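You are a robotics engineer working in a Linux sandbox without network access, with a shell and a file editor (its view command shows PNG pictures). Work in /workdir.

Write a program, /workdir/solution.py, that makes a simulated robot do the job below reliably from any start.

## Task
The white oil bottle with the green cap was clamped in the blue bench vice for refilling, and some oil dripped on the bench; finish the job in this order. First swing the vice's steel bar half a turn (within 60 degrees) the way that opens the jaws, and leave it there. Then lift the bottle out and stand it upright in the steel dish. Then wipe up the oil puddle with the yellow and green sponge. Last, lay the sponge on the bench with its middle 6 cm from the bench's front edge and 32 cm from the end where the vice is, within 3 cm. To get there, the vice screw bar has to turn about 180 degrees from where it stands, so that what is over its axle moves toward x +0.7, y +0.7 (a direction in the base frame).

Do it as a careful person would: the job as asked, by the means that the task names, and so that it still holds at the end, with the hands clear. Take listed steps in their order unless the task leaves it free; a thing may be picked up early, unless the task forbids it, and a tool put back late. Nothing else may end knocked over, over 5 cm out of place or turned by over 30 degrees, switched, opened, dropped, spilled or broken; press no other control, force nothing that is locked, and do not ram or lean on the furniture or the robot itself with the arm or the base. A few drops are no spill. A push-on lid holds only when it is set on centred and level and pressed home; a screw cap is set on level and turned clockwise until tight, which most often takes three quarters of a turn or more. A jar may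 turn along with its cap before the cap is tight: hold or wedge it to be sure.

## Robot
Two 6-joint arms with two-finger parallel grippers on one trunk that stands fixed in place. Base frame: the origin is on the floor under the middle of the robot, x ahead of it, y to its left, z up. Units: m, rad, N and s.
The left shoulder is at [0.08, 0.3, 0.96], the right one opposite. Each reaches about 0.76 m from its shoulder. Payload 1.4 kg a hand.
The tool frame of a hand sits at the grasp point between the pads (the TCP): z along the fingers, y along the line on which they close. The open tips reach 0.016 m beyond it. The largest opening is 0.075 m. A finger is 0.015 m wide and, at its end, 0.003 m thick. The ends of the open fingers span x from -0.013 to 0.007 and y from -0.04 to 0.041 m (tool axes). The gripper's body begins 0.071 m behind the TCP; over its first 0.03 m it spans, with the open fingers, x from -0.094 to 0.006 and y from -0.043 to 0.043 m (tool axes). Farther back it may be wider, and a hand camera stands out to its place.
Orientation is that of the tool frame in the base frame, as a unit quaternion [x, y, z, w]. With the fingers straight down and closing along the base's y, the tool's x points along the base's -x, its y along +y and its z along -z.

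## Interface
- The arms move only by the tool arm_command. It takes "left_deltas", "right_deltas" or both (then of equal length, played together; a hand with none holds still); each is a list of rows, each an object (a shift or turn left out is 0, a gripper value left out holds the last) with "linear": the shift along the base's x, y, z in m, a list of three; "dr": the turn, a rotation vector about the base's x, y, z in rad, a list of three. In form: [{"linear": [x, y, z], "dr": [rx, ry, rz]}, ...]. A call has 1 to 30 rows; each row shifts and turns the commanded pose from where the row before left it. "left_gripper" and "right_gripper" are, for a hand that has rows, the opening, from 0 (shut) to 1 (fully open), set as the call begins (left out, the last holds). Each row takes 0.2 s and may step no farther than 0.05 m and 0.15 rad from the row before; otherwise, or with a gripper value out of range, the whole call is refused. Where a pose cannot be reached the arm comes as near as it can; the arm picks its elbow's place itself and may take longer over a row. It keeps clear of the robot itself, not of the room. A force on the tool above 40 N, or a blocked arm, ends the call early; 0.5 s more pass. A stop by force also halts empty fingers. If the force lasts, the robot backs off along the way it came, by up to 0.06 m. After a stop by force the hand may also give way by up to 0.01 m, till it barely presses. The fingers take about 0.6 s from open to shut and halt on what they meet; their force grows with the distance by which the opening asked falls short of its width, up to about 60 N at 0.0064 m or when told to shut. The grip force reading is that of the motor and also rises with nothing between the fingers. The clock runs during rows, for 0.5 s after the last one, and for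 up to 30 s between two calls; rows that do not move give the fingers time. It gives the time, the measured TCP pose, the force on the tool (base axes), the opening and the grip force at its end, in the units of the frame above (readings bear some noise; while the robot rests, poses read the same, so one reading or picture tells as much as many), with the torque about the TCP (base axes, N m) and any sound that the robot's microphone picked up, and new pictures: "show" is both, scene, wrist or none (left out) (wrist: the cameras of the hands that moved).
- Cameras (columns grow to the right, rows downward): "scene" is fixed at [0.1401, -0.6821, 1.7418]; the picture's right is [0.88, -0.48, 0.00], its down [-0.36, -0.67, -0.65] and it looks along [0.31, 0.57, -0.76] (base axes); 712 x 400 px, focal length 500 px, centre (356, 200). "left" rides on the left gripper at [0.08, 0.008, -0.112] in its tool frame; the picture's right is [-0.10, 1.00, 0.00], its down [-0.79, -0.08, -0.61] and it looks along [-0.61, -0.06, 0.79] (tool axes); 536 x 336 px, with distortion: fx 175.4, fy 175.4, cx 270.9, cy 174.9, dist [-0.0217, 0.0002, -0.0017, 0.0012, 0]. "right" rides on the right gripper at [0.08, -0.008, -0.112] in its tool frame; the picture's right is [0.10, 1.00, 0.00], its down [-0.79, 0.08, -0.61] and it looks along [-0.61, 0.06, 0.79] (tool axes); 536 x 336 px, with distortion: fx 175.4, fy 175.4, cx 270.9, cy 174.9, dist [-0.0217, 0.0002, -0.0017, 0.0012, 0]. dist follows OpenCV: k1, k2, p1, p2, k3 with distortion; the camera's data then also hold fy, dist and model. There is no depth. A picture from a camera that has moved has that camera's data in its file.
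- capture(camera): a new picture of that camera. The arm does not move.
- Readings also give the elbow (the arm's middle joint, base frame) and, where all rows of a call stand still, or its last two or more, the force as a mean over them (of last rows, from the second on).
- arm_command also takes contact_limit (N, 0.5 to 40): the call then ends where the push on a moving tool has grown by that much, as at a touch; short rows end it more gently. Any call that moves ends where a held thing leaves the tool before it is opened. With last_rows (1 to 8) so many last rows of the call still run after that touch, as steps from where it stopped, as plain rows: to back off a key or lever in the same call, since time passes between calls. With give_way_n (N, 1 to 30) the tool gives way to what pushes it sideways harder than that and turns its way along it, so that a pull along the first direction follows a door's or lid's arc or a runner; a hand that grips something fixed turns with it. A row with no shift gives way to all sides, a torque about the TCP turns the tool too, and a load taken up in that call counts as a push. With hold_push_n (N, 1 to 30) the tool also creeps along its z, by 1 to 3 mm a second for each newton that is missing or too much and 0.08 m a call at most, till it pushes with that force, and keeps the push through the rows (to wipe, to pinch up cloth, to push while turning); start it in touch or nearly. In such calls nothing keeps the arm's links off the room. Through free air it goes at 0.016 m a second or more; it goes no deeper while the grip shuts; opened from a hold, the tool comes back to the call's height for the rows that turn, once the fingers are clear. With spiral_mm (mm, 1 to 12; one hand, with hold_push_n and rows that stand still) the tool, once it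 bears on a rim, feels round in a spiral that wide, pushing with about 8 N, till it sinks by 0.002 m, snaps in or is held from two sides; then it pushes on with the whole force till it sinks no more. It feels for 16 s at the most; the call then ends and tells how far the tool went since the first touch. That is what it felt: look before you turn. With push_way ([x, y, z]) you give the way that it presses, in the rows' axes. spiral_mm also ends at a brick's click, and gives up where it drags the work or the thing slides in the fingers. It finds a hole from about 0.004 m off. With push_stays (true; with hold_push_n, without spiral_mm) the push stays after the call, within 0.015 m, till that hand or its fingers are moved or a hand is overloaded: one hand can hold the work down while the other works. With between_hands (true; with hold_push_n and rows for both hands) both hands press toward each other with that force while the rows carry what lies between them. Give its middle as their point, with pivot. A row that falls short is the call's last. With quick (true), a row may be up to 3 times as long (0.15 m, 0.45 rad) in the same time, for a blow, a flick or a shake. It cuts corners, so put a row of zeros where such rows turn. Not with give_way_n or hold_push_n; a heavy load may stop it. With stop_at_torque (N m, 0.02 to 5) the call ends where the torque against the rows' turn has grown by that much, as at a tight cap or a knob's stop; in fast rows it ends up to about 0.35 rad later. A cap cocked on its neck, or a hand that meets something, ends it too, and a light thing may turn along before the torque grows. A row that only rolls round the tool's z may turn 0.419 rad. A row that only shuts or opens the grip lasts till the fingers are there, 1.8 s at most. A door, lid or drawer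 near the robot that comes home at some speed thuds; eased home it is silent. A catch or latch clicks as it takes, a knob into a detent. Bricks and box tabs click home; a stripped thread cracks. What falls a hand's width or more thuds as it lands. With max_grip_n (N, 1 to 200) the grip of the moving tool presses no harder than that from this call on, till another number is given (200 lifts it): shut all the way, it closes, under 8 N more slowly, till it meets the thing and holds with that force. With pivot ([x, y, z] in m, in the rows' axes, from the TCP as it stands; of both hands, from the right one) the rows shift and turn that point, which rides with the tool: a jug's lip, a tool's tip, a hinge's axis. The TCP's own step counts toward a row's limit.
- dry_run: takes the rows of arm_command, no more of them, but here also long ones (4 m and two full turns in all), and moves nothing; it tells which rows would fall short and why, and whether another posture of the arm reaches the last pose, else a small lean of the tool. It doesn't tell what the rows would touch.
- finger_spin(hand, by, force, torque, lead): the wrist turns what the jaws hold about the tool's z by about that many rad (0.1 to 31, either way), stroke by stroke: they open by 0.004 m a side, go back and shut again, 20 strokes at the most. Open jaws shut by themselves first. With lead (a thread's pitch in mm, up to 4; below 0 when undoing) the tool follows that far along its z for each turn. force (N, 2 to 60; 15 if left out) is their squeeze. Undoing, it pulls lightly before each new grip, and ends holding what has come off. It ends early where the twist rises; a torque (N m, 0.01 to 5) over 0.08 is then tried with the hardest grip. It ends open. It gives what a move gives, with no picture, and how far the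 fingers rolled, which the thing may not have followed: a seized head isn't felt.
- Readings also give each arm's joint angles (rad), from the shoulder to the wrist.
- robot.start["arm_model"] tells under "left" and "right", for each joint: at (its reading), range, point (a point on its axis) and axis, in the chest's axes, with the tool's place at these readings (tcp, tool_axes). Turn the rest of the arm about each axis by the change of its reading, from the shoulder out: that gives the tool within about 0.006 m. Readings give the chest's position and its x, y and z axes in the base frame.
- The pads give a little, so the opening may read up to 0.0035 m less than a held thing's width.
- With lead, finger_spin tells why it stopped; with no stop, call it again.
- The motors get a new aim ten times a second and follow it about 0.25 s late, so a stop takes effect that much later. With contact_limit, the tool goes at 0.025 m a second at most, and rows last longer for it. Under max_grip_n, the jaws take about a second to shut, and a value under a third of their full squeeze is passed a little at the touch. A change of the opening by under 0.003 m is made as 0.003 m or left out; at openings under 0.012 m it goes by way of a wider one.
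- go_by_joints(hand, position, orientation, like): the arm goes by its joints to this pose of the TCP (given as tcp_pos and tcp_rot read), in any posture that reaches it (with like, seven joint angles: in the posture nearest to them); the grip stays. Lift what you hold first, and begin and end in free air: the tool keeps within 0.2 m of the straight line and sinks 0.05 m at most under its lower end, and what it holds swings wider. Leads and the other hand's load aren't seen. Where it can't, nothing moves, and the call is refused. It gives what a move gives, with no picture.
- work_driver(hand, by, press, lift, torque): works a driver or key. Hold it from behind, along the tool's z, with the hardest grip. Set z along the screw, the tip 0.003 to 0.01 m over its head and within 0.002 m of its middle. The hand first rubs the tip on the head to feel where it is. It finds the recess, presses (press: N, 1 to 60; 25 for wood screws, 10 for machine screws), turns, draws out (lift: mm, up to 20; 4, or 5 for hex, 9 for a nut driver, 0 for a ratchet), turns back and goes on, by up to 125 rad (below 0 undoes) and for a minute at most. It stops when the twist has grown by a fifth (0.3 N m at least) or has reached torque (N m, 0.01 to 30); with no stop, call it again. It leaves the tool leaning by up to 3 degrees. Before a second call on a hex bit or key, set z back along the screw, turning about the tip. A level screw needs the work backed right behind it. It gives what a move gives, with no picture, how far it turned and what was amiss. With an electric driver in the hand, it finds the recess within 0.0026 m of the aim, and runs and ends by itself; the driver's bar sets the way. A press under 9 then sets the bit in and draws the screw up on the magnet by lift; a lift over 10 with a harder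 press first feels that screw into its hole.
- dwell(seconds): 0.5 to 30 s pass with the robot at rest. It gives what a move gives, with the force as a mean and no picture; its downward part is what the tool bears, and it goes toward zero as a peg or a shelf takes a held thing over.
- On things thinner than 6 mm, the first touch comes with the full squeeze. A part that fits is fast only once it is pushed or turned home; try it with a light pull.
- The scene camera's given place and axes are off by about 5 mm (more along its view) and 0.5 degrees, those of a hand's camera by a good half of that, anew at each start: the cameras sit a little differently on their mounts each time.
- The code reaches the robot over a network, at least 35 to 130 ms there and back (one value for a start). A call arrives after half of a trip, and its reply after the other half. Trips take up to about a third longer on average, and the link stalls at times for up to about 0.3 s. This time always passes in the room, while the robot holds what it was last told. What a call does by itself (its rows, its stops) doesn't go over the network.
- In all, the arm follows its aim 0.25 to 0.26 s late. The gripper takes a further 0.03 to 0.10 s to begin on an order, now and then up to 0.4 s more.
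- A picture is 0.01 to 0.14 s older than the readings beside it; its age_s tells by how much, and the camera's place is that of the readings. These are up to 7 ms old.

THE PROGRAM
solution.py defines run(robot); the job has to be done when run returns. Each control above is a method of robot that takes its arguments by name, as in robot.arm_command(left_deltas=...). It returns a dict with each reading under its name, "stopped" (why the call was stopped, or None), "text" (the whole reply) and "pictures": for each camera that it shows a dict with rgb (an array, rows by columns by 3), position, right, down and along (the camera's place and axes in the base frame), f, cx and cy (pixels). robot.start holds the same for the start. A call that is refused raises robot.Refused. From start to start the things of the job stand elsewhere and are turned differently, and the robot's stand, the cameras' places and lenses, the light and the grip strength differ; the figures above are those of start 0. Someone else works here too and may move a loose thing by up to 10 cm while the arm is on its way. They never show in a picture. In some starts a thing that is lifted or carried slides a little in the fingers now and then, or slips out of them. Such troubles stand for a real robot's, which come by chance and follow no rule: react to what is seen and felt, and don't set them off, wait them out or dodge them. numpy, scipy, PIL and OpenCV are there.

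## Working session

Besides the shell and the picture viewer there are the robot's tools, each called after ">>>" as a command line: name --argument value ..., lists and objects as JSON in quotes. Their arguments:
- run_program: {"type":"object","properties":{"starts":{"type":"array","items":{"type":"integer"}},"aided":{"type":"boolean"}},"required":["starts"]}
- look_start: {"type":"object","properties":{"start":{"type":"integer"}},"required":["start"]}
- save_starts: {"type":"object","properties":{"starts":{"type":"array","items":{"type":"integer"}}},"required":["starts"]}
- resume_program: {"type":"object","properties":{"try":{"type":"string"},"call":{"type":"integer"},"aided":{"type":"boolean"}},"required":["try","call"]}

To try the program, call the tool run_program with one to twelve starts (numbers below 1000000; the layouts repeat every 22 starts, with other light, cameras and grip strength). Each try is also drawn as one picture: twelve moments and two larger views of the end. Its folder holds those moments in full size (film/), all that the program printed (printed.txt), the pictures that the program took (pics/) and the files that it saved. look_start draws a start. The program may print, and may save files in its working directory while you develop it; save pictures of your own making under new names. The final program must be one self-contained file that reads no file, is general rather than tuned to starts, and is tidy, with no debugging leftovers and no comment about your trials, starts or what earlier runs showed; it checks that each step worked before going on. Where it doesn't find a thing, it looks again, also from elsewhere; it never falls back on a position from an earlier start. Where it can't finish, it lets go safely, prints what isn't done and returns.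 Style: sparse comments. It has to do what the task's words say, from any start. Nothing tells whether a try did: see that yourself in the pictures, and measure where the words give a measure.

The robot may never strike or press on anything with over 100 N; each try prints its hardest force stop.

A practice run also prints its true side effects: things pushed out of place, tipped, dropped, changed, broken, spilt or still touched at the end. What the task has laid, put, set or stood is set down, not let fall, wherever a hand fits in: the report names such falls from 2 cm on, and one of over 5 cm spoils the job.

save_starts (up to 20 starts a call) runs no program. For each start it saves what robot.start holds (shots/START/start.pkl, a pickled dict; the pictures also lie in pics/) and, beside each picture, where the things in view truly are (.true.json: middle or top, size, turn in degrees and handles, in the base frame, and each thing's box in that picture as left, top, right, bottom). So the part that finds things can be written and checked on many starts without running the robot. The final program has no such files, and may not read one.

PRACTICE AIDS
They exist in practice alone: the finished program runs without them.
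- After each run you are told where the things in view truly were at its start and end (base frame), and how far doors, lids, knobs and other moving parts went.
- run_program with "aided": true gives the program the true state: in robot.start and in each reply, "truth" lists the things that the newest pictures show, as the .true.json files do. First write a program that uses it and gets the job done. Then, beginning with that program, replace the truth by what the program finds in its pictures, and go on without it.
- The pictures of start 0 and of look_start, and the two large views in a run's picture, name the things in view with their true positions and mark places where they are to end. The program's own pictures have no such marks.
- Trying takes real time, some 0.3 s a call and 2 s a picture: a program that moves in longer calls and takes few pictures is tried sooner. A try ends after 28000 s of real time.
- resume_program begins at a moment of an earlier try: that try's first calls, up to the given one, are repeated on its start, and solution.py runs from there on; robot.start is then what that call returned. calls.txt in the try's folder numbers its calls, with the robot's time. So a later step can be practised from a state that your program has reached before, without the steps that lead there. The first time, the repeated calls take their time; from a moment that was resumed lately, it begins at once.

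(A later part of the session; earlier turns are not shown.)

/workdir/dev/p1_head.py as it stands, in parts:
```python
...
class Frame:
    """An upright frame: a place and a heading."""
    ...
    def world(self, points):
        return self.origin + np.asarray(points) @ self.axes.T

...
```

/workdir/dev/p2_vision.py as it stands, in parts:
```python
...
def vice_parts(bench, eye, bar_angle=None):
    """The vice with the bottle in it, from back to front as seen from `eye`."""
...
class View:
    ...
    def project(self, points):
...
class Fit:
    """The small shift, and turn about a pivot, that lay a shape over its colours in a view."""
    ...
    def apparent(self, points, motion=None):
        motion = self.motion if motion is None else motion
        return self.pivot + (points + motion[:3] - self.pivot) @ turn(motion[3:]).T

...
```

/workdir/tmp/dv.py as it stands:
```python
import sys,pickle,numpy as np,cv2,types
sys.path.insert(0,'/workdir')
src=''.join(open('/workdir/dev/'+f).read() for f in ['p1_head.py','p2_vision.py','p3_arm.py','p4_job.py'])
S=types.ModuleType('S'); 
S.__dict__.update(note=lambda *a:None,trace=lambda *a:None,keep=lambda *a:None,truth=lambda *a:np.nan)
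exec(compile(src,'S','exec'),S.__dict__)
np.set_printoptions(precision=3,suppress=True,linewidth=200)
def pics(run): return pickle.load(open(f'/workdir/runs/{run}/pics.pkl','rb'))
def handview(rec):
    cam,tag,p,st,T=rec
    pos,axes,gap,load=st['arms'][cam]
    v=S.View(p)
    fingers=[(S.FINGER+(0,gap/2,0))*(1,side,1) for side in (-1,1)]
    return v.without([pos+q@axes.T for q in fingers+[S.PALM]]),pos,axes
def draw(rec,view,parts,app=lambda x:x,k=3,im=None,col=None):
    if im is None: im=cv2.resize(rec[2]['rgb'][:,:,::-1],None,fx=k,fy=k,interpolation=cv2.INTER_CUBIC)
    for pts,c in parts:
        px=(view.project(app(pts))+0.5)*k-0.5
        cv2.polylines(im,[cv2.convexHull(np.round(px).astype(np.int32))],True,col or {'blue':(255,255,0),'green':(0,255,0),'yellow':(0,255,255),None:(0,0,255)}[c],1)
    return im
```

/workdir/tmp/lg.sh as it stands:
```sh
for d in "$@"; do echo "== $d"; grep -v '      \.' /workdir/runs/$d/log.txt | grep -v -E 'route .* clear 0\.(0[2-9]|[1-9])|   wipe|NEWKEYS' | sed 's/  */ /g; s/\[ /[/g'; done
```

>>> run_program --starts '[48,49,50,51,52,53,54,56]' --aided true

```text
start 48: the program ran to its end; ended at 228 s after 161 calls; force stops 0; side effects: sponge was laid on the spill, not wiped over it; picture: runs/014_start48/film.png
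truly, at the start (base frame, m): vice screw bar middle [0.622, 0.043, 0.926], turned to 2880.0 degrees (shut 0.0, open 200.0); silicone oil bottle middle [0.693, -0.021, 1.004], turned -135.0 degrees; steel parts dish middle [0.622, -0.368, 0.901], turned -135.0 degrees; sponge middle [0.452, -0.39, 0.896]; side bench top top [0.402, -0.783, 0.88], turned -135.0 degrees; ink pad middle [0.3, -0.583, 0.888], turned -135.0 degrees; battery charger middle [0.544, -0.573, 0.904], turned -135.0 degrees; spare battery pack middle [0.559, -0.587, 0.927], turned -135.0 degrees; rubber stamp middle [0.191, -0.672, 0.919], turned -135.0 degrees; left side bench drawer middle [0.658, -0.414, 0.741], slid to 0.0 (shut 0.0, open 0.385); vice jaw middle [0.675, -0.01, 0.95], slid to 0.048 (shut 0.0, open 0.08)
truly, at the end (base frame, m): vice screw bar middle [0.62, 0.044, 0.926], turned to 3022.5 degrees (shut 0.0, open 200.0); silicone oil bottle middle [0.692, -0.02, 1.004], turned -135.0 degrees; steel parts dish middle [0.622, -0.368, 0.901], turned -135.0 degrees; sponge middle [0.452, -0.39, 0.896]; side bench top top [0.402, -0.783, 0.88], turned -135.0 degrees; ink pad middle [0.3, -0.583, 0.888], turned -135.0 degrees; battery charger middle [0.544, -0.573, 0.904], turned -135.0 degrees; spare battery pack middle [0.559, -0.587, 0.927], turned -135.0 degrees; rubber stamp middle [0.191, -0.672, 0.919], turned -135.0 degrees; parts scale tare button middle [0.325, -0.756, 0.899], slid to -0.0 (shut 0.0, open 0.002)
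truly, parts that move: vice screw bar turns from 0 (shut) to 200 (open) degrees: 2880 at the start, 2880 to 3022.5 on the way, 3022.5 at the end; left side bench drawer slides from 0 (shut) to 385 (open) mm: 0 at the start, 0 to 0 on the way, 0 at the end; vice jaw slides from 0 (shut) to 80 (open) mm: 48 at the start, 48 to 50.4 on the way, 50.4 at the end; parts scale tare button slides from 0 (shut) to 2 (open) mm: -0 at the start, -0 to -0 on the way, -0 at the end
Stopped: the bottle does not stand in the dish. Not done: standing the bottle in the dish, wiping up the oil, laying the sponge down.

start 49: the program ran to its end; ended at 177 s after 123 calls; force stops 0; side effects: none; picture: runs/014_start49/film.png
truly, at the start (base frame, m): vice screw bar middle [0.587, 0.078, 0.926], turned to 2880.0 degrees (shut 0.0, open 200.0); silicone oil bottle middle [0.658, 0.014, 1.004], turned -135.0 degrees; steel parts dish middle [0.587, -0.332, 0.901], turned -135.0 degrees; sponge middle [0.453, -0.279, 0.896]; side bench top top [0.366, -0.748, 0.88], turned -135.0 degrees; ink pad middle [0.265, -0.548, 0.888], turned -135.0 degrees; battery charger middle [0.509, -0.537, 0.904], turned -135.0 degrees; spare battery pack middle [0.523, -0.552, 0.927], turned -135.0 degrees; left side bench drawer middle [0.623, -0.379, 0.741], slid to 0.0 (shut 0.0, open 0.385); vice jaw middle [0.64, 0.025, 0.95], slid to 0.048 (shut 0.0, open 0.08); lid middle [0.658, 0.014, 1.061], turned -135.0 degrees; parts scale middle [0.389, -0.742, 0.889], turned -135.0 degrees
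truly, at the end (base frame, m): vice screw bar middle [0.585, 0.08, 0.926], turned to 3052.6 degrees (shut 0.0, open 200.0); silicone oil bottle middle [0.592, -0.335, 0.955], turned -167.0 degrees; steel parts dish middle [0.587, -0.332, 0.901], turned -135.0 degrees; sponge middle [0.576, -0.184, 0.896]; side bench top top [0.366, -0.748, 0.88], turned -135.0 degrees; ink pad middle [0.265, -0.548, 0.888], turned -135.0 degrees; lid middle [0.592, -0.335, 1.012], turned -167.0 degrees; spare battery pack middle [0.523, -0.552, 0.927], turned -135.0 degrees; battery charger middle [0.509, -0.537, 0.904], turned -135.0 degrees; rubber stamp middle [0.156, -0.636, 0.919], turned -135.0 degrees; parts scale middle [0.389, -0.742, 0.889], turned -135.0 degrees
truly, parts that move: vice screw bar turns from 0 (shut) to 200 (open) degrees: 2880 at the start, 2880 to 3052.6 on the way, 3052.6 at the end; left side bench drawer slides from 0 (shut) to 385 (open) mm: 0 at the start, 0 to 0 on the way, 0 at the end; vice jaw slides from 0 (shut) to 80 (open) mm: 48 at the start, 48 to 50.9 on the way, 50.9 at the end; second right small parts cabinet drawer slides from 0 (shut) to 125 (open) mm: 0 at the start, 0 to 0 on the way, 0 at the end; top right small parts cabinet drawer slides from 0 (shut) to 125 (open) mm: 0 at the start, 0 to 0 on the way, 0 at the end; third right small parts cabinet drawer slides from 0 (shut) to 125 (open) mm: 0 at the start, 0 to 0 on the way, 0 at the end; second third small parts cabinet drawer slides from 0 (shut) to 125 (open) mm: 0 at the start, 0 to 0 on the way, 0 at the end; bottom right small parts cabinet drawer slides from 0 (shut) to 125 (open) mm: 0 at the start, 0 to 0 on the way, 0 at the end

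start 50: the program ran to its end; ended at 193 s after 127 calls; force stops 0; side effects: none; picture: runs/014_start50/film.png
truly, at the start (base frame, m): vice screw bar middle [0.622, 0.043, 0.926], turned to 2880.0 degrees (shut 0.0, open 200.0); silicone oil bottle middle [0.693, -0.021, 1.004], turned -135.0 degrees; steel parts dish middle [0.631, -0.385, 0.901], turned -47.0 degrees; sponge middle [0.499, -0.298, 0.896]; side bench top top [0.402, -0.783, 0.88], turned -135.0 degrees; ink pad middle [0.3, -0.583, 0.888], turned -135.0 degrees; battery charger middle [0.544, -0.573, 0.904], turned -135.0 degrees; spare battery pack middle [0.559, -0.587, 0.927], turned -135.0 degrees; rubber stamp middle [0.191, -0.672, 0.919], turned -135.0 degrees; left side bench drawer middle [0.658, -0.414, 0.741], slid to 0.0 (shut 0.0, open 0.385); vice jaw middle [0.675, -0.01, 0.95], slid to 0.048 (shut 0.0, open 0.08)
truly, at the end (base frame, m): vice screw bar middle [0.62, 0.045, 0.926], turned to 3054.6 degrees (shut 0.0, open 200.0); silicone oil bottle middle [0.634, -0.378, 0.955], turned -167.0 degrees; steel parts dish middle [0.631, -0.385, 0.901], turned -47.0 degrees; sponge middle [0.615, -0.218, 0.896]; side bench top top [0.402, -0.783, 0.88], turned -135.0 degrees; ink pad middle [0.3, -0.583, 0.888], turned -135.0 degrees; lid middle [0.634, -0.378, 1.012], turned -167.0 degrees; battery charger middle [0.544, -0.573, 0.904], turned -135.0 degrees; spare battery pack middle [0.559, -0.587, 0.927], turned -135.0 degrees; rubber stamp middle [0.191, -0.672, 0.919], turned -135.0 degrees; parts scale tare button middle [0.325, -0.756, 0.899], slid to -0.0 (shut 0.0, open 0.002)
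truly, parts that move: vice screw bar turns from 0 (shut) to 200 (open) degrees: 2880 at the start, 2880 to 3054.6 on the way, 3054.6 at the end; left side bench drawer slides from 0 (shut) to 385 (open) mm: 0 at the start, 0 to 0 on the way, 0 at the end; vice jaw slides from 0 (shut) to 80 (open) mm: 48 at the start, 48 to 50.9 on the way, 50.9 at the end; second right small parts cabinet drawer slides from 0 (shut) to 125 (open) mm: 0 at the start, 0 to 0 on the way, 0 at the end; top right small parts cabinet drawer slides from 0 (shut) to 125 (open) mm: 0 at the start, 0 to 0 on the way, 0 at the end; third right small parts cabinet drawer slides from 0 (shut) to 125 (open) mm: 0 at the start, 0 to 0 on the way, 0 at the end; second third small parts cabinet drawer slides from 0 (shut) to 125 (open) mm: 0 at the start, 0 to 0 on the way, 0 at the end; top third small parts cabinet drawer slides from 0 (shut) to 125 (open) mm: 0 at the start, 0 to 0 on the way, 0 at the end

start 51: the program ran to its end; ended at 178 s after 127 calls; force stops 0; side effects: none; picture: runs/014_start51/film.png
truly, at the start (base frame, m): vice screw bar middle [0.587, 0.078, 0.926], turned to 2880.0 degrees (shut 0.0, open 200.0); silicone oil bottle middle [0.658, 0.014, 1.004], turned -135.0 degrees; steel parts dish middle [0.587, -0.332, 0.901], turned -135.0 degrees; sponge middle [0.467, -0.27, 0.896]; side bench top top [0.366, -0.748, 0.88], turned -135.0 degrees; ink pad middle [0.265, -0.548, 0.888], turned -135.0 degrees; battery charger middle [0.509, -0.537, 0.904], turned -135.0 degrees; spare battery pack middle [0.523, -0.552, 0.927], turned -135.0 degrees; left side bench drawer middle [0.623, -0.379, 0.741], slid to 0.0 (shut 0.0, open 0.385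); rubber stamp middle [0.156, -0.636, 0.919], turned -135.0 degrees; vice jaw middle [0.64, 0.025, 0.95], slid to 0.048 (shut 0.0, open 0.08); lid middle [0.658, 0.014, 1.061], turned -135.0 degrees; parts scale middle [0.389, -0.742, 0.889], turned -135.0 degrees
truly, at the end (base frame, m): vice screw bar middle [0.585, 0.08, 0.926], turned to 3055.5 degrees (shut 0.0, open 200.0); silicone oil bottle middle [0.593, -0.335, 0.955], turned -168.0 degrees; steel parts dish middle [0.587, -0.332, 0.901], turned -135.0 degrees; sponge middle [0.58, -0.178, 0.896]; side bench top top [0.366, -0.748, 0.88], turned -135.0 degrees; ink pad middle [0.265, -0.548, 0.888], turned -135.0 degrees; lid middle [0.593, -0.335, 1.012], turned -168.0 degrees; battery charger middle [0.509, -0.537, 0.904], turned -135.0 degrees; spare battery pack middle [0.523, -0.552, 0.927], turned -135.0 degrees; rubber stamp middle [0.156, -0.636, 0.919], turned -135.0 degrees; parts scale tare button middle [0.289, -0.721, 0.899], slid to -0.0 (shut 0.0, open 0.002); parts scale middle [0.389, -0.742, 0.889], turned -135.0 degrees
truly, parts that move: vice screw bar turns from 0 (shut) to 200 (open) degrees: 2880 at the start, 2880 to 3055.5 on the way, 3055.5 at the end; left side bench drawer slides from 0 (shut) to 385 (open) mm: 0 at the start, 0 to 0 on the way, 0 at the end; vice jaw slides from 0 (shut) to 80 (open) mm: 48 at the start, 48 to 50.9 on the way, 50.9 at the end; second right small parts cabinet drawer slides from 0 (shut) to 125 (open) mm: 0 at the start, 0 to 0 on the way, 0 at the end; top right small parts cabinet drawer slides from 0 (shut) to 125 (open) mm: 0 at the start, 0 to 0 on the way, 0 at the end; third right small parts cabinet drawer slides from 0 (shut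) to 125 (open) mm: 0 at the start, 0 to 0 on the way, 0 at the end; second third small parts cabinet drawer slides from 0 (shut) to 125 (open) mm: 0 at the start, 0 to 0 on the way, 0 at the end; bottom right small parts cabinet drawer slides from 0 (shut) to 125 (open) mm: 0 at the start, 0 to 0 on the way, 0 at the end

start 52: the program ran to its end; ended at 224 s after 161 calls; force stops 0; side effects: sponge was laid on the spill, not wiped over it; picture: runs/014_start52/film.png
truly, at the start (base frame, m): vice screw bar middle [0.587, 0.078, 0.926], turned to 2880.0 degrees (shut 0.0, open 200.0); silicone oil bottle middle [0.658, 0.014, 1.004], turned -135.0 degrees; steel parts dish middle [0.598, -0.344, 0.901], turned -139.0 degrees; sponge middle [0.481, -0.269, 0.896]; side bench top top [0.366, -0.748, 0.88], turned -135.0 degrees; ink pad middle [0.265, -0.548, 0.888], turned -135.0 degrees; battery charger middle [0.509, -0.537, 0.904], turned -135.0 degrees; spare battery pack middle [0.523, -0.552, 0.927], turned -135.0 degrees; left side bench drawer middle [0.623, -0.379, 0.741], slid to 0.0 (shut 0.0, open 0.385); rubber stamp middle [0.156, -0.636, 0.919], turned -135.0 degrees; vice jaw middle [0.64, 0.025, 0.95], slid to 0.048 (shut 0.0, open 0.08); lid middle [0.658, 0.014, 1.061], turned -135.0 degrees
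truly, at the end (base frame, m): vice screw bar middle [0.585, 0.08, 0.926], turned to 3018.1 degrees (shut 0.0, open 200.0); silicone oil bottle middle [0.656, 0.016, 1.004], turned -135.0 degrees; steel parts dish middle [0.598, -0.344, 0.901], turned -139.0 degrees; sponge middle [0.481, -0.269, 0.896]; side bench top top [0.366, -0.748, 0.88], turned -135.0 degrees; ink pad middle [0.265, -0.548, 0.888], turned -135.0 degrees; spare battery pack middle [0.523, -0.552, 0.927], turned -135.0 degrees; battery charger middle [0.509, -0.537, 0.904], turned -135.0 degrees; rubber stamp middle [0.156, -0.636, 0.919], turned -135.0 degrees; parts scale tare button middle [0.289, -0.721, 0.899], slid to -0.0 (shut 0.0, open 0.002); parts scale middle [0.389, -0.742, 0.889], turned -135.0 degrees
truly, parts that move: vice screw bar turns from 0 (shut) to 200 (open) degrees: 2880 at the start, 2880 to 3018.1 on the way, 3018.1 at the end; left side bench drawer slides from 0 (shut) to 385 (open) mm: 0 at the start, 0 to 0 on the way, 0 at the end; vice jaw slides from 0 (shut) to 80 (open) mm: 48 at the start, 48 to 50.3 on the way, 50.3 at the end; parts scale tare button slides from 0 (shut) to 2 (open) mm: -0 at the start, -0 to -0 on the way, -0 at the end
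Stopped: the bottle does not stand in the dish. Not done: standing the bottle in the dish, wiping up the oil, laying the sponge down.

start 53: the program ran to its end; ended at 177 s after 117 calls; force stops 0; side effects: oil bottle tipped; oil bottle was dropped, not set down; sponge was laid on the spill, not wiped over it; picture: runs/014_start53/film.png
truly, at the start (base frame, m): vice screw bar middle [0.587, 0.078, 0.926], turned to 2880.0 degrees (shut 0.0, open 200.0); silicone oil bottle middle [0.658, 0.014, 1.004], turned -135.0 degrees; steel parts dish middle [0.583, -0.346, 0.901], turned 50.0 degrees; sponge middle [0.468, -0.256, 0.896]; side bench top top [0.366, -0.748, 0.88], turned -135.0 degrees; ink pad middle [0.265, -0.548, 0.888], turned -135.0 degrees; battery charger middle [0.509, -0.537, 0.904], turned -135.0 degrees; spare battery pack middle [0.523, -0.552, 0.927], turned -135.0 degrees; left side bench drawer middle [0.623, -0.379, 0.741], slid to 0.0 (shut 0.0, open 0.385); rubber stamp middle [0.156, -0.636, 0.919], turned -135.0 degrees; vice jaw middle [0.64, 0.025, 0.95], slid to 0.048 (shut 0.0, open 0.08); lid middle [0.658, 0.014, 1.061], turned -135.0 degrees
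truly, at the end (base frame, m): vice screw bar middle [0.585, 0.08, 0.926], turned to 3045.5 degrees (shut 0.0, open 200.0); silicone oil bottle middle [0.684, -0.165, 0.023], turned 65.0 degrees; steel parts dish middle [0.583, -0.346, 0.901], turned 50.0 degrees; sponge middle [0.468, -0.256, 0.896]; side bench top top [0.366, -0.748, 0.88], turned -135.0 degrees; ink pad middle [0.265, -0.548, 0.888], turned -135.0 degrees; battery charger middle [0.509, -0.537, 0.904], turned -135.0 degrees; spare battery pack middle [0.523, -0.552, 0.927], turned -135.0 degrees; rubber stamp middle [0.156, -0.636, 0.919], turned -135.0 degrees; parts scale tare button middle [0.289, -0.721, 0.899], slid to -0.0 (shut 0.0, open 0.002); parts scale middle [0.389, -0.742, 0.889], turned -135.0 degrees
truly, parts that move: vice screw bar turns from 0 (shut) to 200 (open) degrees: 2880 at the start, 2880 to 3045.5 on the way, 3045.5 at the end; left side bench drawer slides from 0 (shut) to 385 (open) mm: 0 at the start, 0 to 0 on the way, 0 at the end; vice jaw slides from 0 (shut) to 80 (open) mm: 48 at the start, 48 to 50.8 on the way, 50.8 at the end; parts scale tare button slides from 0 (shut) to 2 (open) mm: -0 at the start, -0 to -0 on the way, -0 at the end
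Stopped: the bottle does not stand in the dish. Not done: standing the bottle in the dish, wiping up the oil, laying the sponge down.

start 54: the program ran to its end; ended at 175 s after 121 calls; force stops 0; side effects: none; picture: runs/014_start54/film.png
truly, at the start (base frame, m): vice screw bar middle [0.587, 0.078, 0.926], turned to 2880.0 degrees (shut 0.0, open 200.0); silicone oil bottle middle [0.658, 0.014, 1.004], turned -135.0 degrees; steel parts dish middle [0.593, -0.346, 0.901], turned -150.0 degrees; sponge middle [0.481, -0.269, 0.896]; side bench top top [0.366, -0.748, 0.88], turned -135.0 degrees; ink pad middle [0.265, -0.548, 0.888], turned -135.0 degrees; battery charger middle [0.509, -0.537, 0.904], turned -135.0 degrees; spare battery pack middle [0.523, -0.552, 0.927], turned -135.0 degrees; left side bench drawer middle [0.623, -0.379, 0.741], slid to 0.0 (shut 0.0, open 0.385); vice jaw middle [0.64, 0.025, 0.95], slid to 0.048 (shut 0.0, open 0.08); lid middle [0.658, 0.014, 1.061], turned -135.0 degrees
truly, at the end (base frame, m): vice screw bar middle [0.585, 0.08, 0.926], turned to 3054.3 degrees (shut 0.0, open 200.0); silicone oil bottle middle [0.6, -0.344, 0.955], turned -169.0 degrees; steel parts dish middle [0.593, -0.346, 0.901], turned -150.0 degrees; sponge middle [0.578, -0.182, 0.896]; side bench top top [0.366, -0.748, 0.88], turned -135.0 degrees; ink pad middle [0.265, -0.548, 0.888], turned -135.0 degrees; lid middle [0.6, -0.344, 1.012], turned -169.0 degrees; spare battery pack middle [0.523, -0.552, 0.927], turned -135.0 degrees; battery charger middle [0.509, -0.537, 0.904], turned -135.0 degrees; rubber stamp middle [0.156, -0.636, 0.919], turned -135.0 degrees; parts scale tare button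 middle [0.289, -0.721, 0.899], slid to -0.0 (shut 0.0, open 0.002); parts scale middle [0.389, -0.742, 0.889], turned -135.0 degrees
truly, parts that move: vice screw bar turns from 0 (shut) to 200 (open) degrees: 2880 at the start, 2880 to 3054.3 on the way, 3054.3 at the end; left side bench drawer slides from 0 (shut) to 385 (open) mm: 0 at the start, 0 to 0 on the way, 0 at the end; vice jaw slides from 0 (shut) to 80 (open) mm: 48 at the start, 48 to 50.9 on the way, 50.9 at the end; second right small parts cabinet drawer slides from 0 (shut) to 125 (open) mm: 0 at the start, 0 to 0 on the way, 0 at the end; top right small parts cabinet drawer slides from 0 (shut) to 125 (open) mm: 0 at the start, 0 to 0 on the way, 0 at the end; third right small parts cabinet drawer slides from 0 (shut) to 125 (open) mm: 0 at the start, 0 to 0 on the way, 0 at the end; second third small parts cabinet drawer slides from 0 (shut) to 125 (open) mm: 0 at the start, 0 to 0 on the way, 0 at the end; bottom right small parts cabinet drawer slides from 0 (shut) to 125 (open) mm: 0 at the start, 0 to 0 on the way, 0 at the end

start 56: the program ran to its end; ended at 224 s after 160 calls; force stops 0; side effects: sponge was laid on the spill, not wiped over it; picture: runs/014_start56/film.png
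truly, at the start (base frame, m): vice screw bar middle [0.587, 0.007, 0.926], turned to 2880.0 degrees (shut 0.0, open 200.0); silicone oil bottle middle [0.658, -0.057, 1.004], turned -135.0 degrees; steel parts dish middle [0.587, -0.403, 0.901], turned -135.0 degrees; sponge middle [0.445, -0.356, 0.896]; side bench top top [0.366, -0.819, 0.88], turned -135.0 degrees; ink pad middle [0.265, -0.619, 0.888], turned -135.0 degrees; battery charger middle [0.509, -0.608, 0.904], turned -135.0 degrees; left side bench drawer middle [0.623, -0.449, 0.741], slid to 0.0 (shut 0.0, open 0.385); spare battery pack middle [0.523, -0.622, 0.927], turned -135.0 degrees; vice jaw middle [0.64, -0.046, 0.95], slid to 0.048 (shut 0.0, open 0.08); rubber stamp middle [0.156, -0.707, 0.919], turned -135.0 degrees
truly, at the end (base frame, m): vice screw bar middle [0.585, 0.009, 0.926], turned to 3029.2 degrees (shut 0.0, open 200.0); silicone oil bottle middle [0.656, -0.055, 1.004], turned -135.0 degrees; steel parts dish middle [0.587, -0.403, 0.901], turned -135.0 degrees; sponge middle [0.445, -0.356, 0.896]; side bench top top [0.366, -0.819, 0.88], turned -135.0 degrees; ink pad middle [0.265, -0.619, 0.888], turned -135.0 degrees; battery charger middle [0.509, -0.608, 0.904], turned -135.0 degrees; spare battery pack middle [0.523, -0.622, 0.927], turned -135.0 degrees; rubber stamp middle [0.156, -0.707, 0.919], turned -135.0 degrees
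truly, parts that move: vice screw bar turns from 0 (shut) to 200 (open) degrees: 2880 at the start, 2880 to 3029.2 on the way, 3029.2 at the end; left side bench drawer slides from 0 (shut) to 385 (open) mm: 0 at the start, 0 to 0 on the way, 0 at the end; vice jaw slides from 0 (shut) to 80 (open) mm: 48 at the start, 48 to 50.5 on the way, 50.5 at the end
Stopped: the bottle does not stand in the dish. Not done: standing the bottle in the dish, wiping up the oil, laying the sponge down.
```

```bash
cd /workdir; sh tmp/lg.sh 014_start48 | grep -v -E 'find_bottle|\] dish|bottle plan' | head -40;  sh tmp/lg.sh 014_start53 | sed -n '/turned 1[67]/,$p' | head -40
```

```text
== 014_start48
[5 11] survey [0.715 -0.044 0.88 ] -135.025 front -0.010 dish [0.631 -0.37 0.88 ] sponge [0.46 -0.39 0.88]
[5 11] bar plan left 0 30
[7 16] vice fit [-12.4 -5.7 17.6] [-1.8 -2.7 0.7] 0.887 0.745 score 0.882
[7 16] bar angle 177.000 end -0.125 hub err [-4.7 -6.9 17.6] TRUE 0.000
[7 16] route left 8 clear 0.019
[19 30] pushed 177.000 252.000 254.224 lead [-15.4 4.1 -22.6]
[22 35] vice fit [0. -2.9 -1.5] [-2.1 -3.9 1.1] 0.902 0.814 score 0.841
[22 35] bar angle 70.500 end -0.125 hub err [-3.7 -9.9 16.1] TRUE 68.800
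[22 35] turned 73.500
[35 50] pushed 70.500 177.000 69.966 lead [58. 44.4 44.6]
[38 56] vice fit [3. 3.3 1.4] [-1.7 -3.3 1.2] 0.926 0.903 score 0.881
[38 56] bar angle 76.500 end -0.125 hub err [-0.7 -6.6 17.6] TRUE 77.000
[38 56] turned 79.500
[55 76] pushed 76.500 177.000 145.008 lead [42.3 49.6 -62.2]
[58 82] vice fit [-1.965 0.463 -0.171] [-1.3 -3.3 1.7] 0.916 0.901 score 0.831
[58 82] bar angle 135.000 end -0.125 hub err [-2.7 -7.1 17.4] TRUE 134.400
[58 82] turned 138.000
[58 82] route left 8 clear 0.019
[71 96] pushed 135.000 177.000 149.520 lead [42.1 49.1 -62.6]
[74 102] vice fit [0.162 0.088 -1.047] [-1.3 -3.7 1.7] 0.915 0.898 score 0.825
[74 102] bar angle 138.000 end -0.125 hub err [-2.5 -7.1 16.3] TRUE 138.500
[74 102] turned 141.000
[74 102] route left 7 clear 0.019
[86 116] pushed 138.000 177.000 149.939 lead [37.1 37.7 -60.1]
[89 122] vice fit [-0.372 -0.141 -0.27 ] [-1.4 -3.8 1.8] 0.923 0.884 score 0.843
[89 122] bar angle 141.000 end -0.125 hub err [-1.9 -7.2 16.1] TRUE 140.500
[89 122] turned 144.000
[89 122] route left 7 clear 0.019
[101 135] pushed 141.000 177.000 151.852 lead [32.4 33.1 -70. ]
[104 141] vice fit [-0.38 0.066 -0.224] [-1.4 -3.9 1.6] 0.921 0.880 score 0.853
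[104 141] bar angle 142.500 end -0.125 hub err [-2.3 -7.1 15.9] TRUE 142.500
[104 141] turned 145.500
[107 145] bottle [0.699 -0.019 1.061] err [-5.4 -4.3 15.9] 0
[110 152] cap fit [97.1 38.5 29.6] [-1.8 4.4 7. ] 0.289 1.000 err [91.7 34.1 53.5]
[115 160] bottle [0.699 -0.019 1.061] err [-5.3 -4.3 15.9] 0
[119 166] cap fit [91.5 37.5 26.2] [-1.6 4. 8.9] 0.295 1.000 err [86.2 33.2 50.1]
[124 174] bottle [0.699 -0.019 1.061] err [-5.3 -4.3 15.9] 0
[128 179] cap fit [98.3 37.8 28.2] [-1.8 4.2 9.1] 0.293 1.000 err [93. 33.5 52.1]
[133 187] bottle [0.699 -0.02 1.061] err [-5.3 -4.4 15.9] 0
[42 62] turned 168.000
[44 66] dish [0.586 -0.344 0.88 ] err [2.5 5.1 -9.2]
[45 66] find_bottle [0.657 0.017 1.061] 0.861
[45 66] bottle [0.657 0.017 1.061] err [0.2 4.2 -9.2] 0
[48 72] cap fit [3.8 1.1 12. ] [-0.118 1.149 0.376] 0.832 1.000 err [4. 5.3 10.8]
[48 72] bottle plan right 14.000 0.072 strain 0
[50 74] cap fit [-0.277 1.371 -0.491] [-0.021 1.691 -0.031] 0.870 1.000 err [3.7 6.7 10.3]
[50 74] bottle plan right 12.000 -0.041 strain 0
[55 82] gripped 0.022 30.900 [0.8 0.3 -2.4]
[56 83] lift [-1.3 -3.5 -1.1] lead [-2.7 -1.3 16. ] 0.958 0.022 [0.652 0.012 1.004]
[57 86] STOPPED stopped in row 8 (right hand): the held thing left the tool; the commanded pose is now the measured one
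[57 86] SLIPPED [0.642 0.008 1.121] 0.000
[62 96] find_bottle [0.646 0.004 1.061] 0.863
[62 96] bottle [0.646 0.004 1.061] err [3.8 6.6 10.3] 0
[63 96] dish [0.586 -0.344 0.88 ] err [6. 7.5 10.3]
[66 102] cap fit [3.5 -0.8 -5.5] [-0.3 3.2 -0.2] 0.847 1.000 err [7.2 5.7 12.8]
[66 102] bottle plan right 16.000 0.202 strain 0
[68 103] cap fit [-3.8 0. -3.7] [-0.039 1.354 -0.061] 0.867 1.000 err [3.5 5.8 9.1]
[68 103] bottle plan right 18.000 0.050 strain 0
[71 109] gripped 0.022 30.600 [-0.983 0.148 0.845]
[72 110] lift [-6.9 -7.4 2.5] lead [-3. -1.5 14.1] 0.935 0.022 [0.636 -0.004 1.004]
[73 113] lift [-23.6 -24.7 41.5] lead [-2.3 0.5 18.6] 0.972 0.022 [0.621 -0.02 1.043]
[74 114] lift [-38.9 -36.7 70.6] lead [-2.6 -1.8 16.9] 0.990 0.022 [0.606 -0.031 1.073]
[75 116] SOUND heard thud
[75 116] STOPPED stopped in row 5 (right hand): the held thing left the tool; the commanded pose is now the measured one
[75 116] SLIPPED [0.596 -0.044 1.168] 0.000
[80 125] find_bottle [0.565 -0.151 0.999] 0.421
[80 125] bottle [0.565 -0.151 0.999] err [-116.3 18.6 928.1] 90
[81 125] dish [0.586 -0.344 0.88 ] err [5.7 6.7 9.1]
[84 130] cap fit [118.2 43. 13.3] [-2.4 6.2 5.7] 0.000 1.000 err [79.9 -71.4 -100.7]
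[89 138] find_bottle [0.562 -0.149 0.999] 0.416
[89 138] bottle [0.562 -0.149 0.999] err [-119.5 20.8 928.1] 90
[90 138] dish [0.586 -0.344 0.88 ] err [5.7 6.7 9.1]
[93 143] cap fit [140.5 51.4 14.1] [-2.7 6.6 7.1] 0.000 1.000 err [99. -60.9 -99.8]
[98 151] find_bottle [0.563 -0.152 0.999] 0.414
[98 151] bottle [0.563 -0.152 0.999] err [-117.9 18.1 928.1] 90
[99 151] dish [0.586 -0.344 0.88 ] err [5.7 6.7 9.1]
[102 156] cap fit [128.3 47.4 15.8] [-2.1 6.4 4.7] 0.000 1.000 err [88.4 -67.5 -98.1]
[107 164] find_bottle [0.565 -0.154 0.999] 0.416
[107 164] bottle [0.565 -0.154 0.999] err [-115.8 16.3 928.1] 90
```

```bash
cd /workdir && for r in 014_start52 014_start56; do sh tmp/lg.sh $r | grep -E 'bar angle|pushed|turned|cap fit|gripped|lift|vice fit' | head -22; done
```

```text
[7 16] vice fit [-22.4 1.6 22. ] [0.5 -3.2 -0.2] 0.900 0.708 score 0.902
[7 16] bar angle 1.500 end -0.127 hub err [-5.6 -2.7 22. ] TRUE 0.000
[20 30] pushed 181.500 252.000 257.050 lead [-17.2 -1. -19.5]
[23 36] vice fit [-1.6 -3.1 -1.1] [-0.2 -4.1 -1.4] 0.902 0.796 score 0.838
[23 36] bar angle 70.500 end -0.127 hub err [-6.2 -6.9 20.9] TRUE 70.200
[23 36] turned 69.000
[34 49] pushed 70.500 181.500 71.234 lead [58. 47.4 47. ]
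[37 55] vice fit [2.8 3.2 1.5] [0.3 -3.7 -1.7] 0.916 0.875 score 0.813
[37 55] bar angle 73.500 end -0.127 hub err [-3.4 -3.6 22.4] TRUE 75.300
[37 55] turned 72.000
[54 74] pushed 73.500 181.500 144.228 lead [42.6 44.1 -63.8]
[57 80] vice fit [-1.53 1.845 0.079] [0.9 -3.7 -0.4] 0.905 0.865 score 0.800
[57 80] bar angle 130.500 end -0.127 hub err [-4. -1.8 22.4] TRUE 130.900
[57 80] turned 129.000
[69 93] pushed 130.500 181.500 147.094 lead [39.5 47.4 -59.8]
[72 99] vice fit [-0.438 -0.938 -1.556] [0.6 -4.1 -0.7] 0.912 0.871 score 0.820
[72 99] bar angle 133.500 end -0.127 hub err [-4.4 -2.7 20.9] TRUE 133.800
[72 99] turned 132.000
[85 114] pushed 133.500 181.500 149.090 lead [46.5 43. -60. ]
[88 119] vice fit [-0.218 1.035 0.432] [0.7 -4. -0.9] 0.906 0.904 score 0.856
[88 119] bar angle 135.000 end -0.127 hub err [-4.6 -1.7 21.3] TRUE 135.500
[88 119] turned 133.500
[7 15] vice fit [-6.6 -0.5 16.4] [0.6 -2.9 -1.9] 0.894 0.744 score 0.917
[7 15] bar angle 177.000 end -0.125 hub err [-10.6 -0.7 16.4] TRUE 0.000
[21 32] pushed 177.000 252.000 253.763 lead [-21.1 -3.5 -28.2]
[24 37] vice fit [0.4 -0.9 -2.4] [0.5 -4.3 -1.2] 0.929 0.836 score 0.926
[24 37] bar angle 72.000 end -0.125 hub err [-9.3 -2.7 14. ] TRUE 71.100
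[24 37] turned 75.000
[42 58] pushed 72.000 177.000 150.072 lead [3.4 33.2 -86.9]
[45 64] vice fit [0.3 2.3 -1.3] [1. -4.6 -0.8] 0.938 0.883 score 0.935
[45 64] bar angle 138.000 end -0.125 hub err [-7.9 -1.3 12.7] TRUE 138.600
[45 64] turned 141.000
[57 78] pushed 138.000 177.000 150.696 lead [22.5 40.5 -66. ]
[60 83] vice fit [-0.163 0.44 0.291] [1. -4.4 -0.9] 0.937 0.871 score 0.943
[60 83] bar angle 141.000 end -0.125 hub err [-8.1 -0.9 13. ] TRUE 142.100
[60 83] turned 144.000
[72 97] pushed 141.000 177.000 153.476 lead [11.9 34. -75.9]
[75 102] vice fit [-0.362 0.169 -0.097] [1. -4.5 -0.8] 0.935 0.867 score 0.961
[75 102] bar angle 144.000 end -0.125 hub err [-8.4 -0.7 12.9] TRUE 145.100
[75 102] turned 147.000
[86 115] pushed 144.000 177.000 155.506 lead [7.9 31.8 -79.6]
[89 121] vice fit [0.037 -0.392 0.025] [1. -4.4 -0.9] 0.934 0.867 score 0.962
[89 121] bar angle 147.000 end -0.125 hub err [-8.4 -1.1 13. ] TRUE 147.600
[89 121] turned 150.000
```

```bash
cd /workdir && grep -E '^\[(2[3-9]|3[0-9]|4[0-9]|5[0-5]) ' runs/014_start48/log.txt | grep -E 'peg|pushed' | sed 's/  */ /g'; echo;  grep -E '^\[(2[3-9]|3[0-9]|4[0-2]) ' runs/014_start56/log.txt | grep -E 'peg|pushed' | sed 's/  */ /g'; for r in runs/01[134]_*; do echo $r $(grep -m1 'vice fit' $r/log.txt | cut -d' ' -f5-) $(grep -c pushed $r/log.txt); done
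```

```text
[27 43] . peg 34 55 2 lead [7. 4. 0.] 69.900
[28 44] . peg 42 57 3 lead [10. 5. 3.] 71.600
[29 44] . peg 50 56 4 lead [14. 7. 7.] 75.900
[30 45] . peg 52 56 5 lead [20. 13. 12.] 76.300
[31 46] . peg 54 55 4 lead [27. 19. 18.] 76.700
[32 47] . peg 55 55 4 lead [35. 26. 25.] 76.900
[33 48] . peg 56 55 4 lead [43. 32. 31.] 76.900
[34 49] . peg 56 55 4 lead [51. 38. 38.] 76.900
[35 50] . peg 57 54 4 lead [58. 44. 45.] 77.000
[35 50] pushed 70.500 177.000 69.966 lead [58. 44.4 44.6]
[41 62] . peg 44 55 3 lead [ 7. -3. 1.] 77.000
[42 63] . peg 46 55 4 lead [14. 2. 8.] 77.800
[43 64] . peg 52 55 5 lead [18. 5. 13.] 80.500
[44 65] . peg 66 59 7 lead [16. 7. 10.] 86.500
[45 66] . peg 83 61 8 lead [12. 7. 5.] 97.600
[46 67] . peg 93 60 7 lead [12. 10. 1.] 105.400
[47 68] . peg 104 59 6 lead [12. 12. -3.] 113.900
[48 69] . peg 113 58 6 lead [14. 14. -6.] 122.300
[49 70] . peg 124 58 6 lead [ 14. 15. -10.] 131.300
[50 71] . peg 125 58 6 lead [ 18. 20. -19.] 131.900
[51 72] . peg 127 58 6 lead [ 23. 26. -27.] 132.600
[52 73] . peg 128 57 6 lead [ 28. 32. -36.] 133.100
[53 74] . peg 129 57 6 lead [ 33. 38. -45.] 133.300
[54 75] . peg 130 57 6 lead [ 38. 44. -54.] 133.500
[55 76] . peg 132 56 6 lead [ 42. 50. -62.] 133.700
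[55 76] pushed 76.500 177.000 145.008 lead [ 42.3 49.6 -62.2]

[28 43] . peg 38 55 3 lead [ 3. 2. -1.] 71.100
[29 44] . peg 52 57 5 lead [ 3. 1. -2.] 71.100
[30 45] . peg 56 58 4 lead [9. 6. 1.] 72.400
[31 46] . peg 64 56 4 lead [13. 8. 3.] 77.700
[32 47] . peg 79 55 5 lead [12. 7. 3.] 88.200
[33 48] . peg 93 56 5 lead [12. 6. 3.] 98.100
[34 49] . peg 101 56 5 lead [15. 10. 2.] 104.500
[35 50] . peg 110 58 5 lead [17. 12. -1.] 114.200
[36 51] . peg 123 64 9 lead [12. 12. -8.] 126.900
[37 52] . peg 132 65 9 lead [ 7. 13. -17.] 136.000
[38 54] . peg 133 64 9 lead [ 6. 17. -32.] 136.800
[39 55] . peg 134 64 8 lead [ 5. 20. -46.] 137.100
[40 56] . peg 135 63 8 lead [ 4. 24. -60.] 137.400
[41 57] . peg 136 63 9 lead [ 4. 29. -74.] 137.700
[42 58] . peg 137 62 8 lead [ 3. 33. -87.] 137.900
[42 58] pushed 72.000 177.000 150.072 lead [ 3.4 33.2 -86.9]
runs/011_start1 [-3.9 5. 10.8] [ 0.214 -0.472 -0.213] 0.905 0.829 score 0.935 2
runs/011_start11 [ 1.4 9.6 -7.8] [ 1.8 4.7 -0.6] 0.920 0.986 score 0.917 2
runs/011_start19 [-10.4 6.2 4. ] [-0.8 1.2 2.7] 0.938 0.926 score 0.954 2
runs/011_start20 [-18.7 14.2 12.3] [-0.374 -1.986 -0.491] 0.935 0.840 score 0.971 2
runs/011_start21 [-12.6 -23.3 11. ] [ 0.842 -1.882 -0.855] 0.898 0.788 score 0.940 2
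runs/011_start3 [-4.3 7.4 4.1] [0.002 1.094 0.423] 0.921 0.907 score 0.933 2
runs/013_start11 [ 1.6 9.6 -7.4] [ 1.7 4.9 -0.6] 0.918 0.986 score 0.912 2
runs/013_start15 [ 3.5 3.5 -1.6] [ 0.1 4.1 -0.4] 0.910 0.962 score 0.897 2
runs/013_start20 [-18.4 14.1 11.7] [-0.5 -2.1 -0.6] 0.936 0.837 score 0.964 2
runs/013_start21 [-12.8 -22.8 11.1] [ 0.88 -1.865 -0.651] 0.899 0.788 score 0.944 3
runs/014_start48 [-12.4 -5.7 17.6] [-1.8 -2.7 0.7] 0.887 0.745 score 0.882 6
runs/014_start49 [-3.5 3.4 1.4] [ 0.8 2. -2.5] 0.928 0.929 score 0.936 2
runs/014_start50 [ 6. 9. -14.3] [ 1.2 5.7 -2.1] 0.938 1.000 score 0.952 2
runs/014_start51 [ -1.5 5.4 -10.1] [ 2.2 4.1 -2.4] 0.937 0.985 score 0.944 2
runs/014_start52 [-22.4 1.6 22. ] [ 0.5 -3.2 -0.2] 0.900 0.708 score 0.902 6
runs/014_start53 [-0.2 0. -6. ] [0.2 4.4 0.9] 0.917 0.977 score 0.956 2
runs/014_start54 [-4.2 7.9 0.2] [ 0.3 3.5 -3.2] 0.919 0.945 score 0.918 2
runs/014_start56 [-6.6 -0.5 16.4] [ 0.6 -2.9 -1.9] 0.894 0.744 score 0.917 6
```

```bash
cd /workdir/tmp && cat > t14.py <<'E'
from dv import *
import sys
ims=[]
for r,i in (('014_start48',2),('014_start52',2),('014_start56',2),('014_start49',2)):
    rec=pics(r)[i]; view,pos,axes=handview(rec); st=rec[3]['job']
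    bench=S.Frame(st['bench'][0]+st['offset'],st['bench'][1]); ang=np.radians(rec[4]['vice screw bar']['now']-2880)
    parts=S.vice_parts(bench,view.position,ang)
    fit=S.Fit(view,parts,pos,[0.02]*3,[0.05]*3,capture=0.035)
    im=draw(rec,view,[p for p in parts if p[1] or len(p[0])==32][:],fit.apparent,k=3)
    c=((view.project(fit.apparent(bench.world((0,0,0.07))))+0.5)*3).astype(int)
    ims.append(im[max(c[1]-230,0):,max(c[0]-300,0):][:430,:600][::-1,::-1])
cv2.imwrite('v.png',np.vstack([np.hstack(ims[:2]),np.hstack(ims[2:])]))
E
python3 t14.py
```

```text
(no output)
```

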